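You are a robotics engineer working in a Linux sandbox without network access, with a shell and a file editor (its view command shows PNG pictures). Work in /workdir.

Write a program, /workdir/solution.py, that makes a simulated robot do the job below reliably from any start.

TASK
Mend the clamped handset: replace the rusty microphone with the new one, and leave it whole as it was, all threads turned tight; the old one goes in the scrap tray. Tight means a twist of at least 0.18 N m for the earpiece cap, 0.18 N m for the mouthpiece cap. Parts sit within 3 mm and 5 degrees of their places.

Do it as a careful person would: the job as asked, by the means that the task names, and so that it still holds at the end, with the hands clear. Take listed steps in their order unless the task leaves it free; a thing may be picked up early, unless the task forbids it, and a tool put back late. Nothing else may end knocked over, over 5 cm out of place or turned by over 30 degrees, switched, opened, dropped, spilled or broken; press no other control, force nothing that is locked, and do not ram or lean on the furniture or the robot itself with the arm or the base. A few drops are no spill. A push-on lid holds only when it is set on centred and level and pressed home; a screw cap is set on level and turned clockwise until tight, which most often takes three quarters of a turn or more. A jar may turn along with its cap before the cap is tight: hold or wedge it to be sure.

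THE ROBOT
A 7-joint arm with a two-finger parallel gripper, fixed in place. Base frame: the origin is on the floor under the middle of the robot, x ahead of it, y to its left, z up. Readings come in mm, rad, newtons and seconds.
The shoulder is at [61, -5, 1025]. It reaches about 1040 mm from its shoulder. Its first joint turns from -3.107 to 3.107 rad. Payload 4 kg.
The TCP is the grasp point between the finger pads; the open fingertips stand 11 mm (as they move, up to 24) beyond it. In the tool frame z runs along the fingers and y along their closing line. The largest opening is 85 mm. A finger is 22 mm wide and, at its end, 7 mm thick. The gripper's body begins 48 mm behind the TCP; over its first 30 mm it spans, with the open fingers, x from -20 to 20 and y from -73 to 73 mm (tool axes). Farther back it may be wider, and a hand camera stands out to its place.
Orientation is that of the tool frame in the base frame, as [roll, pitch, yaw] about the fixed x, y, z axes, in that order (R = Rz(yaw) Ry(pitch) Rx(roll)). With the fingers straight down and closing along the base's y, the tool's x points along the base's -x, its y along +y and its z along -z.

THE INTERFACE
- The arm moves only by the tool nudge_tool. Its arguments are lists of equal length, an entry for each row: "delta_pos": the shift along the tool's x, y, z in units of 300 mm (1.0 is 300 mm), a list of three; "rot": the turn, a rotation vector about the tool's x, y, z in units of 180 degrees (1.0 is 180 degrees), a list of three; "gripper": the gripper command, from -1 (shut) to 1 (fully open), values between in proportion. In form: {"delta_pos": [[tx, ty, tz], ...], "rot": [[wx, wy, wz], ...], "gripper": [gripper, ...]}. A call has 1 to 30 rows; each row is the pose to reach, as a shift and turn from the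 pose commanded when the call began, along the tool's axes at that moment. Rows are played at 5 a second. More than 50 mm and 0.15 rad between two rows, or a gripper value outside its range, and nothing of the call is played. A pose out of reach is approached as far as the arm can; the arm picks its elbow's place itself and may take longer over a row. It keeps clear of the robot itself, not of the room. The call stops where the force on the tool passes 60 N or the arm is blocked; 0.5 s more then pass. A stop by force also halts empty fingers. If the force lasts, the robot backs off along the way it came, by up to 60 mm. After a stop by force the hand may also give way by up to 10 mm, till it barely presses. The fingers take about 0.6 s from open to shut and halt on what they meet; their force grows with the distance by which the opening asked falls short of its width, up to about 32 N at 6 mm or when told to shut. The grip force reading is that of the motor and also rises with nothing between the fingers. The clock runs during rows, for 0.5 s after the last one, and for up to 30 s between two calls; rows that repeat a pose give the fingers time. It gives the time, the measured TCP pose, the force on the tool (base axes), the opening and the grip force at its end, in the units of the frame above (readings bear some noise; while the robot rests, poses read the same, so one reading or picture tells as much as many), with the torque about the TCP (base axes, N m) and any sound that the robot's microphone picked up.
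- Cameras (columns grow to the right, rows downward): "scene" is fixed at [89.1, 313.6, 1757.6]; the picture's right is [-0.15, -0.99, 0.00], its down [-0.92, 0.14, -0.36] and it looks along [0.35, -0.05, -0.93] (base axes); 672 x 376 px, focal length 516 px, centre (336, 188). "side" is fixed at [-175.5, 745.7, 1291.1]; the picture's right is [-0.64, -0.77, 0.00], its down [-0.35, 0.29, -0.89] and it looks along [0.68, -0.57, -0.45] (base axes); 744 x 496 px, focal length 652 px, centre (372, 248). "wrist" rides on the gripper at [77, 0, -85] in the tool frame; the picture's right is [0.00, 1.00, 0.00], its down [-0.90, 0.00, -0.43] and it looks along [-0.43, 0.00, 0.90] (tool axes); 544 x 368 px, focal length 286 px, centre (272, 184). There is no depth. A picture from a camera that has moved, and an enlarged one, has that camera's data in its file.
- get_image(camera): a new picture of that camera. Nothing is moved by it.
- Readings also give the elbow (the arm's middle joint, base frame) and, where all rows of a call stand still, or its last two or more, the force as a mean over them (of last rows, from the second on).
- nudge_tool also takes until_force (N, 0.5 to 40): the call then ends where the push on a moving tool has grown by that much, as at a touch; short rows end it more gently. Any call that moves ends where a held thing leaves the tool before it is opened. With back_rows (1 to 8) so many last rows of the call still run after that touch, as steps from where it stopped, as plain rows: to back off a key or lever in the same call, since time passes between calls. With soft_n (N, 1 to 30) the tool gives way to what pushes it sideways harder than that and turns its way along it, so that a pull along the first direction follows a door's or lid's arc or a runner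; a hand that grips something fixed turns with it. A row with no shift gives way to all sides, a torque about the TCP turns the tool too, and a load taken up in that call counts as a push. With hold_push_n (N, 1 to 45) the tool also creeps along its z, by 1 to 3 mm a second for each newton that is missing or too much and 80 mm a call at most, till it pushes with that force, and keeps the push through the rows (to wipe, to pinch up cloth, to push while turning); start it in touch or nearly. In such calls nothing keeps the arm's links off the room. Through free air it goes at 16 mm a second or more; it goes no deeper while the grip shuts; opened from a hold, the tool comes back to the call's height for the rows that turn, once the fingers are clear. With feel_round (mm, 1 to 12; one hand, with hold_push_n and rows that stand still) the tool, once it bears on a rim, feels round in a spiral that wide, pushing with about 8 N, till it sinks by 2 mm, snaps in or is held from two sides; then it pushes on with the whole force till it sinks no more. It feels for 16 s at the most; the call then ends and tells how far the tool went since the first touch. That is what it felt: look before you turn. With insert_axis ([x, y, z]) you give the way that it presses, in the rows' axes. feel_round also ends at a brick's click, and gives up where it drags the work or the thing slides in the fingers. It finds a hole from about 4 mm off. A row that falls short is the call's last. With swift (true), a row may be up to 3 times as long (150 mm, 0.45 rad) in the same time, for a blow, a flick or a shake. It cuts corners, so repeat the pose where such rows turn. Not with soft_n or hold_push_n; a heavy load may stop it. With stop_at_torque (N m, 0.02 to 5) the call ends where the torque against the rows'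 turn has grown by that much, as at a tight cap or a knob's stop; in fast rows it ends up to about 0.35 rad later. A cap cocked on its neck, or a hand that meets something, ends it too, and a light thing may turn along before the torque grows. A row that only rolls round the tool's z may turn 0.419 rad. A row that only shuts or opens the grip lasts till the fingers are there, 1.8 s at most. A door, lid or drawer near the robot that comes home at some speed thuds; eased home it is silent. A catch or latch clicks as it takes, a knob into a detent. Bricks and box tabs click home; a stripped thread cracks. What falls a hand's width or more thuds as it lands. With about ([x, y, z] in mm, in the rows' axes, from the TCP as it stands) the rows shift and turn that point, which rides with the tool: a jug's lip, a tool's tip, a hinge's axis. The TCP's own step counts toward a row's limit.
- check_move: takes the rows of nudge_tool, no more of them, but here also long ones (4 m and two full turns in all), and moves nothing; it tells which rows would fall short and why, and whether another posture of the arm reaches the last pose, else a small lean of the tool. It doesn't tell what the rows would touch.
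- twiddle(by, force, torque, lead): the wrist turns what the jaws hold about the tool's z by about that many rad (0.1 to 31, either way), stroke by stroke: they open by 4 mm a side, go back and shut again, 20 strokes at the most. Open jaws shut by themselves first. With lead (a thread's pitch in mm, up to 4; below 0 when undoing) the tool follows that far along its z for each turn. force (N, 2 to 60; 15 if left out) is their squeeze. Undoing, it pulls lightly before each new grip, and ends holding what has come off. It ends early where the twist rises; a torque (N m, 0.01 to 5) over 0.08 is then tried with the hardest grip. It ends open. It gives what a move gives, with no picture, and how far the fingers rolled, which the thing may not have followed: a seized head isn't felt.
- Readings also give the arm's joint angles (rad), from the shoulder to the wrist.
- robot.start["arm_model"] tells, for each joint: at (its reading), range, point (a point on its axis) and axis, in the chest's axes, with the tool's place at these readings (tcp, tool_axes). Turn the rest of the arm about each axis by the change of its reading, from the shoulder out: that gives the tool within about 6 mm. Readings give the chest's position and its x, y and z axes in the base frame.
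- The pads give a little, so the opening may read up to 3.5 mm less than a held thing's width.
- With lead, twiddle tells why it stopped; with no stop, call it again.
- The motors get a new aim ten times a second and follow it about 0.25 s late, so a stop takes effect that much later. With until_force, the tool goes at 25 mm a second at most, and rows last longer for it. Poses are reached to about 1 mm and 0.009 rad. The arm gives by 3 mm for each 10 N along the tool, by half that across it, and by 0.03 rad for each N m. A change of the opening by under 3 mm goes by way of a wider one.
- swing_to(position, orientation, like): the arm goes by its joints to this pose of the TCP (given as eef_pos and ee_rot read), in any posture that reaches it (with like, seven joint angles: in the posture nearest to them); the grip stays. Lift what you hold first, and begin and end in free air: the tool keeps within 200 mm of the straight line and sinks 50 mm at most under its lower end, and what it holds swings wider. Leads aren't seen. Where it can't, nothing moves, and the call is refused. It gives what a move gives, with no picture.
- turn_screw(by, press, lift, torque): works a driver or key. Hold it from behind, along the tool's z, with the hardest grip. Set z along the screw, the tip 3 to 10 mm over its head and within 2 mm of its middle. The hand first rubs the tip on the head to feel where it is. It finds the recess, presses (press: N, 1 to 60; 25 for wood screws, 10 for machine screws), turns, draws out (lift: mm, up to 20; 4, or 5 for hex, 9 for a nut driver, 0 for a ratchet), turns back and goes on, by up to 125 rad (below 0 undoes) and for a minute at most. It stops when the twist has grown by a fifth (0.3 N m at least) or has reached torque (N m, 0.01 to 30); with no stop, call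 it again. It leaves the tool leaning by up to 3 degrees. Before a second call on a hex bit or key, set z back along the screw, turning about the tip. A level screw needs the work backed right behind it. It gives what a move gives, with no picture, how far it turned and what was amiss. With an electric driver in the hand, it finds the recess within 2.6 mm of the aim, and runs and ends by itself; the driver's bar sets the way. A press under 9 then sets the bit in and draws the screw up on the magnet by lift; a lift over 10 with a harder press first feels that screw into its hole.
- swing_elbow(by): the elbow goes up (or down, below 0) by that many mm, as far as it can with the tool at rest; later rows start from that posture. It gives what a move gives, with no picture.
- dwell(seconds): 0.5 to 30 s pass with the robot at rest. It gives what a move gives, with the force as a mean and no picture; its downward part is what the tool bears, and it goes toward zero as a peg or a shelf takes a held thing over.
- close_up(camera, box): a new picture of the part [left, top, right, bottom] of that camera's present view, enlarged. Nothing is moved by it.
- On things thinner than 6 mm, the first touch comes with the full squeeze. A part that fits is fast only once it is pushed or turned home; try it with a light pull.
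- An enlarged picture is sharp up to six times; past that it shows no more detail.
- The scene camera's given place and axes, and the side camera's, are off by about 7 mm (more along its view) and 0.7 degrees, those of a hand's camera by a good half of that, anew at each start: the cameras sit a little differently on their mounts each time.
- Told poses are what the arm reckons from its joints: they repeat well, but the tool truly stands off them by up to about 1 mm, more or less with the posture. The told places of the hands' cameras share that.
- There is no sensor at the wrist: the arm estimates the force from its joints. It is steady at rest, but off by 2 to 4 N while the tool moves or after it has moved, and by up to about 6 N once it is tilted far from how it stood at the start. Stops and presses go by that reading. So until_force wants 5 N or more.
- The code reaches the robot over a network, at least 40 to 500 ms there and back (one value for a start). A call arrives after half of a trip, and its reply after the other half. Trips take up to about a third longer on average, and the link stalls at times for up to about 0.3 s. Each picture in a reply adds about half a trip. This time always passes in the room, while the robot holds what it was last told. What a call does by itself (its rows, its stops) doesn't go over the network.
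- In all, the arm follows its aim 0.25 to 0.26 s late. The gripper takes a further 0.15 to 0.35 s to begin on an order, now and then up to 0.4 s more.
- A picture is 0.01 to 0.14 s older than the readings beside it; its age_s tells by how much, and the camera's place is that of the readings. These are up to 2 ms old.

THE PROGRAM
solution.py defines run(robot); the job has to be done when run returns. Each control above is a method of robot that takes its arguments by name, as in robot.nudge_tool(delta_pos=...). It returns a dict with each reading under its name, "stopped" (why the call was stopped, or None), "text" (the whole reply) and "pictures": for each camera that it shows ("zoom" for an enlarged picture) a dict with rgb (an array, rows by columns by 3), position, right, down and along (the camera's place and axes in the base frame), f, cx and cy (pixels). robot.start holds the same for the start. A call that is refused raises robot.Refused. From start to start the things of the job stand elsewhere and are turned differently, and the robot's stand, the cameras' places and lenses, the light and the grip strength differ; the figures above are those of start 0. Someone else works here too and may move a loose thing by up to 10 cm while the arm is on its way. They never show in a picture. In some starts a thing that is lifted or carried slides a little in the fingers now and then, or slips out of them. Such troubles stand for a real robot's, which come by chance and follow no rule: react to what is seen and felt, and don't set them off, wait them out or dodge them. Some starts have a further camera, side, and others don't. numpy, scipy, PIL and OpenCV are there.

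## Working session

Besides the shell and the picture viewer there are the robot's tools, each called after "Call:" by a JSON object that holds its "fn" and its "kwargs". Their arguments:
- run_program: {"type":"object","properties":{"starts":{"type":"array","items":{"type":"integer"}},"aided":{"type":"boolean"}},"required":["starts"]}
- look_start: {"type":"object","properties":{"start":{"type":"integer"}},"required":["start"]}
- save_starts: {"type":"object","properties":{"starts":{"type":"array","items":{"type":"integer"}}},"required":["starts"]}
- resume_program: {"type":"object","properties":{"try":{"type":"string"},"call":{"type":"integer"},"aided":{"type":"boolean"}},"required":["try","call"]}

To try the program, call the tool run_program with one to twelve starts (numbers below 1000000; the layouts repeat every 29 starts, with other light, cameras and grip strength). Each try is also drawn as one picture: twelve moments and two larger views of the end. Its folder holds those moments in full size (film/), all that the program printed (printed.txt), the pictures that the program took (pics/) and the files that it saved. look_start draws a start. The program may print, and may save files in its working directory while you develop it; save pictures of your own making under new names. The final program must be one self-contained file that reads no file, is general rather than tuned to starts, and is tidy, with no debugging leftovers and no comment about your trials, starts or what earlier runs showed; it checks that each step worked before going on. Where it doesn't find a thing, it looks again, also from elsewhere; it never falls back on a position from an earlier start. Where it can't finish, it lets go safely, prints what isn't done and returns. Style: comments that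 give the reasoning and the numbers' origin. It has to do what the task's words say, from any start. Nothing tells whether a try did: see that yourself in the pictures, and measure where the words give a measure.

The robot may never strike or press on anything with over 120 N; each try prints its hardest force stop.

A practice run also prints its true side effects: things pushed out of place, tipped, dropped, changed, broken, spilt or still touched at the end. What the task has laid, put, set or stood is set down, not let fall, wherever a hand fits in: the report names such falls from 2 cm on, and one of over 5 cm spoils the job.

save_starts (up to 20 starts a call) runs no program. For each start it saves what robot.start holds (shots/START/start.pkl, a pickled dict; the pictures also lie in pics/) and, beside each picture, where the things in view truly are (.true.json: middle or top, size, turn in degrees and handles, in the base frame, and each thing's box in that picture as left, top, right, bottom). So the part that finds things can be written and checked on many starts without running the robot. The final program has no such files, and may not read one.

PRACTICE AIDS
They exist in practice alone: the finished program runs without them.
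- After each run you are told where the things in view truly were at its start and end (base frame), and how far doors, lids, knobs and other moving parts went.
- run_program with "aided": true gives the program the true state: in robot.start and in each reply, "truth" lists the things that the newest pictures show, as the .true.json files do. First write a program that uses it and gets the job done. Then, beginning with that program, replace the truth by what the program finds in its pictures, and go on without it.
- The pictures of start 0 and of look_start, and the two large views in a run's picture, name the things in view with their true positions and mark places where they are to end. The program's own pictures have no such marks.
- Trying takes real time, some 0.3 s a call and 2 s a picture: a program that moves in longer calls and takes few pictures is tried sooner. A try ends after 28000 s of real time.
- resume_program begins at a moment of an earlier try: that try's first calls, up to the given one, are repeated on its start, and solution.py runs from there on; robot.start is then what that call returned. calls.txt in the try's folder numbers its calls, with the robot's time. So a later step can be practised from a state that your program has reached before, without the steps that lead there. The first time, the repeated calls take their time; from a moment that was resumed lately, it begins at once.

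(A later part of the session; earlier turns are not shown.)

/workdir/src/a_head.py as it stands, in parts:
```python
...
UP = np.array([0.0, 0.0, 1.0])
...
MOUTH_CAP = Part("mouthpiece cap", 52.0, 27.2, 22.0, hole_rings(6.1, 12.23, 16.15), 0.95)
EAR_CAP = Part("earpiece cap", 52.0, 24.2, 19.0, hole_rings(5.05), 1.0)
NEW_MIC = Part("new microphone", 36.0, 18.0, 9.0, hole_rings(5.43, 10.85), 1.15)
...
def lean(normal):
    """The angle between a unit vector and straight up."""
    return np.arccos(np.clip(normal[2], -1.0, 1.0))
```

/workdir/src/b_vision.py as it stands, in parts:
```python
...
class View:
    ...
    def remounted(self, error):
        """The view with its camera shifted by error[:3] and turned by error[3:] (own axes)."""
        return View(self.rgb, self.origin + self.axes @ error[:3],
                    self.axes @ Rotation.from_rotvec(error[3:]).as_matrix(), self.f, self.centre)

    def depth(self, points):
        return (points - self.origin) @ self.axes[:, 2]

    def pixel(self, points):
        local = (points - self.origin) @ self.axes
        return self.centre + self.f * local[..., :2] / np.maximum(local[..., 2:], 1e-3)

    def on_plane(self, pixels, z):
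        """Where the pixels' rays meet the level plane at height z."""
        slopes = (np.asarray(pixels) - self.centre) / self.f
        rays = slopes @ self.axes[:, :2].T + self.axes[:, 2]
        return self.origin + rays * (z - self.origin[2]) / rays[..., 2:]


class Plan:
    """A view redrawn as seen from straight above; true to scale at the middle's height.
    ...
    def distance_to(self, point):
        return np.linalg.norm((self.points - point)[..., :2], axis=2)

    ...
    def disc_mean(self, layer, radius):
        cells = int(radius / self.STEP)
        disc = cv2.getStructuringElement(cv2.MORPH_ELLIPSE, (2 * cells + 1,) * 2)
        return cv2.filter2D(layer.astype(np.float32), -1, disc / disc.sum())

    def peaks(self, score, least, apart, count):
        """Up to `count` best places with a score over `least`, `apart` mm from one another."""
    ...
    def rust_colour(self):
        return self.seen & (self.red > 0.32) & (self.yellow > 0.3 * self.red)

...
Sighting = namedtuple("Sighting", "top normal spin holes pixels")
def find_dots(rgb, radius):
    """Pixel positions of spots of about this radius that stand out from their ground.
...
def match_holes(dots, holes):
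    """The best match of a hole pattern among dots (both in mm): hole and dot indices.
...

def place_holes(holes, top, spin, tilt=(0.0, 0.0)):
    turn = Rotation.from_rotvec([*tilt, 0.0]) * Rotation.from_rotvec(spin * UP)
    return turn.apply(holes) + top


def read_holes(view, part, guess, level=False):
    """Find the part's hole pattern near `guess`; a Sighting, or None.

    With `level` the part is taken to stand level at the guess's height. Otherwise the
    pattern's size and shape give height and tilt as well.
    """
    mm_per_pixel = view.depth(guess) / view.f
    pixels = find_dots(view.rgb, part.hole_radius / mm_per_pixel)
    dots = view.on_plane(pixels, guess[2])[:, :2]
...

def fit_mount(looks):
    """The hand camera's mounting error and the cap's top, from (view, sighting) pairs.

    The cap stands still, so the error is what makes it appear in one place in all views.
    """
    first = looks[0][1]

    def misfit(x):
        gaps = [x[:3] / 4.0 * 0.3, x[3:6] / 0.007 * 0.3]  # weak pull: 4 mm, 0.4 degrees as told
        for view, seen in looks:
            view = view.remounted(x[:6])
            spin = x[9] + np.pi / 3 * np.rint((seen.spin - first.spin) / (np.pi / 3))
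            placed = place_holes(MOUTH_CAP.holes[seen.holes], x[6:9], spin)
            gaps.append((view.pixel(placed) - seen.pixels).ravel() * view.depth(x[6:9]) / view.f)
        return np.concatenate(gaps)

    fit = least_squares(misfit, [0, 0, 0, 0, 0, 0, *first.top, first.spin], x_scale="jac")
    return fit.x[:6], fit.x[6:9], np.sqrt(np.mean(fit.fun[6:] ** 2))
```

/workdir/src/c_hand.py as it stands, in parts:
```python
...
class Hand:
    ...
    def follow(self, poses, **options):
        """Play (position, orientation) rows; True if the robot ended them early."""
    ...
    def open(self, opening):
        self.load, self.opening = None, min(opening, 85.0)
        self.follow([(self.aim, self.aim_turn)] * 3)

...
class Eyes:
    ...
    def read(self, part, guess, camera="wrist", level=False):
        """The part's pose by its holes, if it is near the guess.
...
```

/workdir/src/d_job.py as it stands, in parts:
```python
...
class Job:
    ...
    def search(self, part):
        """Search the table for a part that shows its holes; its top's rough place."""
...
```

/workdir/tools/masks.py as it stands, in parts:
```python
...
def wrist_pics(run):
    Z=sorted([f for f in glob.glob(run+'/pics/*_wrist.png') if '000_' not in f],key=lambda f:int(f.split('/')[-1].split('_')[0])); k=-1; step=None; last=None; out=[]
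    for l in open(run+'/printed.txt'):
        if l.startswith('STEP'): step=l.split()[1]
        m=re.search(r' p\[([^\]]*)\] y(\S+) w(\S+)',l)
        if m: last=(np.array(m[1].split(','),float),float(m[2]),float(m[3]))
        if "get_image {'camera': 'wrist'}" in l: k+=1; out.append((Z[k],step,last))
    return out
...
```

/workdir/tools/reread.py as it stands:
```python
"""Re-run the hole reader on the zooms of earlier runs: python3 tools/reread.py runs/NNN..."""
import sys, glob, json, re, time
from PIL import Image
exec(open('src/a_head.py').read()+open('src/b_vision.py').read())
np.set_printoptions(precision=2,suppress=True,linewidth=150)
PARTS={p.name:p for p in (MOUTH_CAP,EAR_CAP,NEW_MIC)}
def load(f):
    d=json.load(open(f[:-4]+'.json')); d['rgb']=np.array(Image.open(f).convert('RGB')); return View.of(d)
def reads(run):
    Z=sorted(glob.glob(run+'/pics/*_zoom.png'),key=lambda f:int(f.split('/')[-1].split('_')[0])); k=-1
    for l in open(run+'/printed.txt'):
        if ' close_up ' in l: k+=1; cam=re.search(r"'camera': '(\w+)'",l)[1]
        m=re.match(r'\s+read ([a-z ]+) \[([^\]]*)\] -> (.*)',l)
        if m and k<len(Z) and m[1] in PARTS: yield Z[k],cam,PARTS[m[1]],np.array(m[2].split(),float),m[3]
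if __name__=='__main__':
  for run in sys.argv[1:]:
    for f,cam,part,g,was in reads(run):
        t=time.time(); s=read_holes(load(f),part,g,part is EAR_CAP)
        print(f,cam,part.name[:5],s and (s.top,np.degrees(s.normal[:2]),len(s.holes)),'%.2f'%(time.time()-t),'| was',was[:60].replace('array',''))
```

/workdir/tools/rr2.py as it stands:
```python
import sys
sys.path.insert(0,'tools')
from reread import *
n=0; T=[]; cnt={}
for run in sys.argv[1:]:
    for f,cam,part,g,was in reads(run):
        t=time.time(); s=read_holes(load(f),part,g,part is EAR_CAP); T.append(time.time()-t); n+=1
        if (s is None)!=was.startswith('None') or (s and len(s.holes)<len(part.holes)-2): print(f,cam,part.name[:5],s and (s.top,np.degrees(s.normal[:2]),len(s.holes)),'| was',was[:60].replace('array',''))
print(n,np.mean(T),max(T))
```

View /workdir/v/a.png

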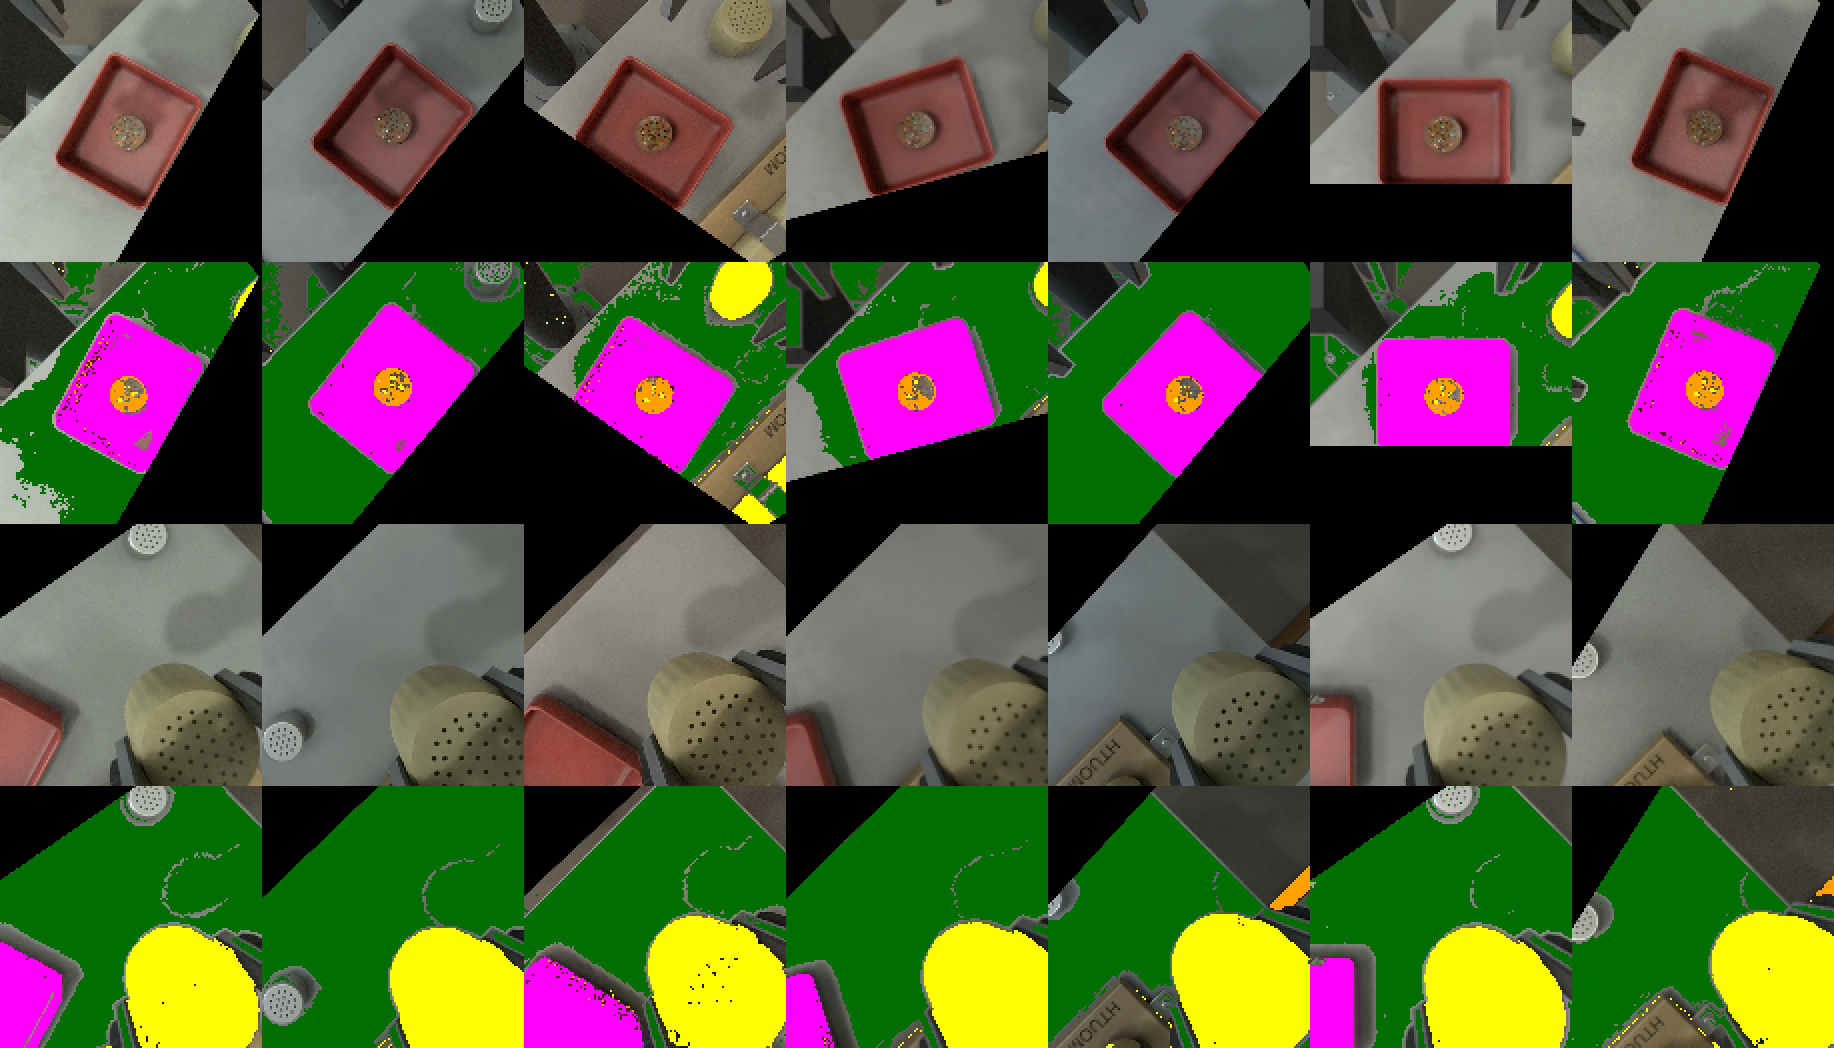

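```bash
cd /workdir && python3 - <<'E'
import sys
sys.path.insert(0,'tools')
from masks import *
for run in ['runs/009_start0']+[f'runs/010_start{s}' for s in (1,3,4,6,7,8)]:
    W=wrist_pics(run)
    f,step,(p,y,w)=[x for x in W if x[1]=='scrap_old'][-1]
    c=np.array([p[0]+50*np.cos(y),p[1]+50*np.sin(y),762]); P=Plan(load(f),c,130)
    c=P.peaks(P.disc_mean(P.rust_colour(),17),0.1,30,1)[0]
    r,yl=P.disc_mean(P.red,2),P.disc_mean(P.yellow,2)
    m=P.distance_to(c)<14; t=(P.distance_to(c)>26)&(P.distance_to(c)<48)
    st=lambda m:(np.percentile(np.degrees(np.arctan2(yl,r))[m],[5,25,50,75,95]).round().tolist(),np.percentile(np.hypot(r,yl)[m],[5,50,95]).round(2).tolist())
    print(run,'rust',st(m),'tray',st(t))
    f,step,(p,y,w)=[x for x in W if x[1]=='remove_cap'][0]
    P=Plan(load(f),np.array([p[0],p[1],752]),200); r,yl=P.disc_mean(P.red,2),P.disc_mean(P.yellow,2)
    ax=np.array([-1,1,0])/2**.5; o=(P.points-p)*(1,1,0); u=o@ax; v=o@np.array([-1,-1,0])/2**.5
    print('    board',st((u>35)&(u<55)&(v<-28)&(v>-36)))
E
```

```text
runs/009_start0 rust ([30.0, 34.0, 36.0, 40.0, 63.0], [0.23, 0.41, 0.52]) tray ([0.0, 1.0, 2.0, 4.0, 11.0], [0.53, 0.65, 1.26])
    board ([50.0, 51.0, 53.0, 54.0, 55.0], [0.3, 0.3, 0.32])
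runs/010_start1 rust ([30.0, 35.0, 38.0, 43.0, 67.0], [0.27, 0.43, 0.57]) tray ([-0.0, 0.0, 1.0, 2.0, 5.0], [0.57, 0.66, 1.18])
    board ([51.0, 52.0, 52.0, 53.0, 54.0], [0.3, 0.31, 0.32])
runs/010_start3 rust ([41.0, 46.0, 50.0, 54.0, 67.0], [0.49, 0.72, 0.92]) tray ([2.0, 3.0, 4.0, 4.0, 6.0], [0.72, 0.81, 1.13])
    board ([53.0, 54.0, 55.0, 56.0, 57.0], [0.29, 0.31, 0.33])
runs/010_start4 rust ([31.0, 35.0, 40.0, 43.0, 64.0], [0.21, 0.42, 0.6]) tray ([2.0, 2.0, 3.0, 4.0, 7.0], [0.66, 0.73, 1.17])
    board ([51.0, 53.0, 53.0, 54.0, 54.0], [0.3, 0.31, 0.32])
runs/010_start6 rust ([27.0, 33.0, 36.0, 40.0, 61.0], [0.21, 0.42, 0.54]) tray ([-1.0, 0.0, 1.0, 2.0, 6.0], [0.58, 0.71, 1.13])
    board ([51.0, 52.0, 52.0, 53.0, 53.0], [0.29, 0.3, 0.31])
runs/010_start7 rust ([34.0, 39.0, 46.0, 52.0, 64.0], [0.26, 0.55, 0.81]) tray ([2.0, 3.0, 3.0, 4.0, 6.0], [0.71, 0.79, 1.13])
    board ([52.0, 53.0, 54.0, 54.0, 55.0], [0.29, 0.3, 0.32])
runs/010_start8 rust ([35.0, 40.0, 43.0, 47.0, 63.0], [0.33, 0.51, 0.64]) tray ([0.0, 1.0, 2.0, 3.0, 6.0], [0.54, 0.63, 1.19])
    board ([49.0, 51.0, 52.0, 52.0, 53.0], [0.29, 0.3, 0.32])
```

```bash
cd /workdir && python3 - <<'E'
p='src/b_vision.py'
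s=open(p).read()
a=s.index('def read_holes'); b=s.index('def fit_mount')
s=s[:a]+'''def read_holes(view, part, guess):
    """Find the part's hole pattern near `guess`; a Sighting, or None.

    The pattern's size gives the height and its shape the lean. The earpiece's seven holes
    are too close together to show a lean, so that cap is taken to be level.
    """
    mm_per_pixel = view.depth(guess) / view.f
    pixels = find_dots(view.rgb, part.hole_radius / mm_per_pixel)
    dots = view.on_plane(pixels, guess[2])[:, :2]
    holes, partners = match_holes(dots, part.holes)
    enough = max(6, 0.7 * len(part.holes))  # a finger or glare may hide some
    if len(holes) < enough:
        return None

    def misfit(x):
        placed = place_holes(part.holes[holes], x[:3], *x[3:])
        return ((view.pixel(placed) - pixels[partners]) * mm_per_pixel).ravel()

    # Start level, and at the distance that the pattern's size tells: a flat pattern has a
    # second, steeply tilted pose that looks much the same and must not be strayed into.
    turn, middle = np.polyfit(part.holes[holes] @ [1, 1j, 0], dots[partners] @ [1, 1j], 1)
    top = view.origin + ([middle.real, middle.imag, guess[2]] - view.origin) / abs(turn)
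    fit = least_squares(misfit, [*top, np.angle(turn)] + ([] if part is EAR_CAP else [0.0, 0.0]),
                        loss="soft_l1", f_scale=0.1, x_scale="jac")
    top, angles = fit.x[:3], fit.x[3:]
    true = np.linalg.norm(fit.fun.reshape(-1, 2), axis=1) < 0.4  # holes fit to about 0.1 mm

    # The smaller patterns look like the mouthpiece's inner rings: no further ring may follow.
    further = MOUTH_CAP.holes[len(part.holes):] * part.holes[1, 0] / MOUTH_CAP.holes[1, 0]
    gaps = KDTree(pixels).query(view.pixel(place_holes(further, top, *angles)))[0] * mm_per_pixel
    # The rusty microphone has the new one's holes, but is 1.5 times as red as green.
    (left, upper), (right, lower) = pixels[partners].min(0), pixels[partners].max(0)
    red, green, _ = view.rgb[int(upper):int(lower) + 1, int(left):int(right) + 1].mean((0, 1))
    if true.sum() < enough or (gaps < 0.5).sum() > 4 or (part is NEW_MIC and red > 1.2 * green):
        return None
    return Sighting(top, place_holes(UP, 0.0, *angles), angles[0], holes[true],
                    pixels[partners[true]])


'''+s[b:]
a=s.index('def place_holes'); b=s.index('def read_holes')
s=s[:a]+'''def place_holes(holes, top, spin, tilt_x=0.0, tilt_y=0.0):
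    turn = Rotation.from_rotvec([tilt_x, tilt_y, 0.0]) * Rotation.from_rotvec(spin * UP)
    return holes @ turn.as_matrix().T + top


'''+s[b:]
open(p,'w').write(s)
E
sed -i 's/,part is EAR_CAP)/)/' tools/reread.py tools/rr2.py; python3 tools/rr2.py runs/009* runs/010*
cat > tools/earfit.py <<'E'
import sys
sys.path.insert(0,'tools')
from reread import *
for run in [f'runs/010_start{s}' for s in (1,3,4,6,7,8)]:
    R=list(reads(run)); Z=sorted(glob.glob(run+'/pics/*_zoom.png')); used={r[0] for r in R}
    g=[r for r in R if r[1]=='wrist' and r[2] is MOUTH_CAP and not r[4].startswith('None')][0]
    top=np.array(re.search(r'\[([^\]]*)\]',g[4])[1].split(','),float)
    cal=[load(z) for z in Z if z not in used][:6]
    e,top,rms=fit_mount([(v,read_holes(v,MOUTH_CAP,top)) for v in cal])
    print(run,e[:3],np.degrees(e[3:]),top,round(rms,2))
    for f,cam,part,g,was in R:
        if part is EAR_CAP and cam=='wrist':
            v=load(f).remounted(e); s=read_holes(v,part,g); print('    d %.0f'%v.depth(g), s.top-top, end='')
    print()
E
python3 tools/earfit.py
```

```text
runs/009_start0/pics/026_zoom.png wrist earpi (array([405.1 , 343.98, 813.36]), array([0., 0.]), 7) | was None
runs/009_start0/pics/152_zoom.png wrist mouth (array([512.05, 238.36, 816.27]), array([-0.58,  0.31]), 37) | was None
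runs/010_start7/pics/079_zoom.png wrist mouth (array([422.78, 216.89, 772.22]), array([ 0.18, -0.05]), 37) | was None
runs/010_start7/pics/166_zoom.png wrist mouth (array([480.84, 339.46, 821.83]), array([0.2, 0. ]), 36) | was None
272 0.05670830344452577 0.11547398567199707
runs/010_start1 [-3.35 -4.34  6.91] [ 0.19 -0.13  0.31] [513.02 378.36 816.79] 0.05
    d 352 [-105.72  106.3    -3.21]    d 155 [-106.39  106.03   -3.38]    d 131 [-106.46  106.12   -3.23]    d 104 [-106.11  105.91   -2.93]    d 132 [-106.46  106.14   -3.28]    d 130 [-106.57  106.17   -3.37]    d 104 [-105.98  105.93   -2.95]    d 131 [-106.28  106.22   -3.23]
runs/010_start3 [-0.94  2.71  2.95] [-0.1   0.21 -0.21] [513.4  378.62 817.17] 0.08
    d 355 [-106.41  106.03   -2.98]    d 159 [-106.35  106.35   -3.13]    d 134 [-106.52  106.48   -3.21]    d 109 [-106.26  106.21   -3.05]    d 136 [-106.33  106.28   -3.11]    d 135 [-106.13  106.13   -3.39]    d 109 [-106.33  106.08   -2.92]    d 136 [-106.38  106.26   -3.27]
runs/010_start4 [-0.05 -2.08  3.72] [ 0.18  0.2  -0.51] [511.69 235.94 818.59] 0.14
    d 367 [-105.81  104.86   -2.04]    d 158 [-105.82  105.77   -2.86]    d 134 [-105.6   106.04   -2.92]    d 108 [-105.81  106.19   -3.2 ]    d 137 [-105.77  105.8    -2.73]    d 134 [-105.72  105.83   -3.05]    d 107 [-105.81  106.27   -3.12]    d 135 [-105.76  106.02   -3.14]
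runs/010_start6 [-2.57  2.92  6.39] [-0.01  0.12  0.08] [548.01 342.92 817.25] 0.07
    d 356 [-105.4   105.79   -2.26]    d 155 [-105.98  105.98   -2.93]    d 131 [-105.9   106.05   -3.06]    d 105 [-106.01  106.16   -2.8 ]    d 133 [-106.04  106.06   -3.07]    d 131 [-106.01  105.98   -2.75]    d 105 [-106.15  106.11   -3.  ]    d 133 [-105.79  105.85   -2.77]
runs/010_start7 [-1.93  1.99  5.91] [ 0.14 -0.26  0.25] [477.09 342.99 816.91] 0.09
    d 353 [-106.1   105.93   -2.17]    d 156 [-105.98  106.24   -3.12]    d 131 [-106.18  105.97   -3.28]    d 105 [-106.12  106.24   -3.3 ]    d 133 [-106.01  106.23   -3.08]    d 131 [-106.12  106.05   -3.3 ]    d 105 [-105.97  105.94   -3.24]    d 132 [-106.19  106.18   -3.32]
runs/010_start8 [-4.16 -1.68  1.73] [-0.08  0.05  0.06] [583.29 236.85 817.68] 0.08
    d 372 [-106.04  104.97   -2.91]    d 160 [-105.86  106.02   -3.08]    d 135 [-106.38  106.17   -3.19]    d 109 [-106.08  106.3    -3.19]    d 137 [-106.31  106.04   -3.38]    d 136 [-106.23  105.95   -3.3 ]    d 110 [-106.38  106.28   -3.16]    d 137 [-106.27  106.22   -3.26]
```

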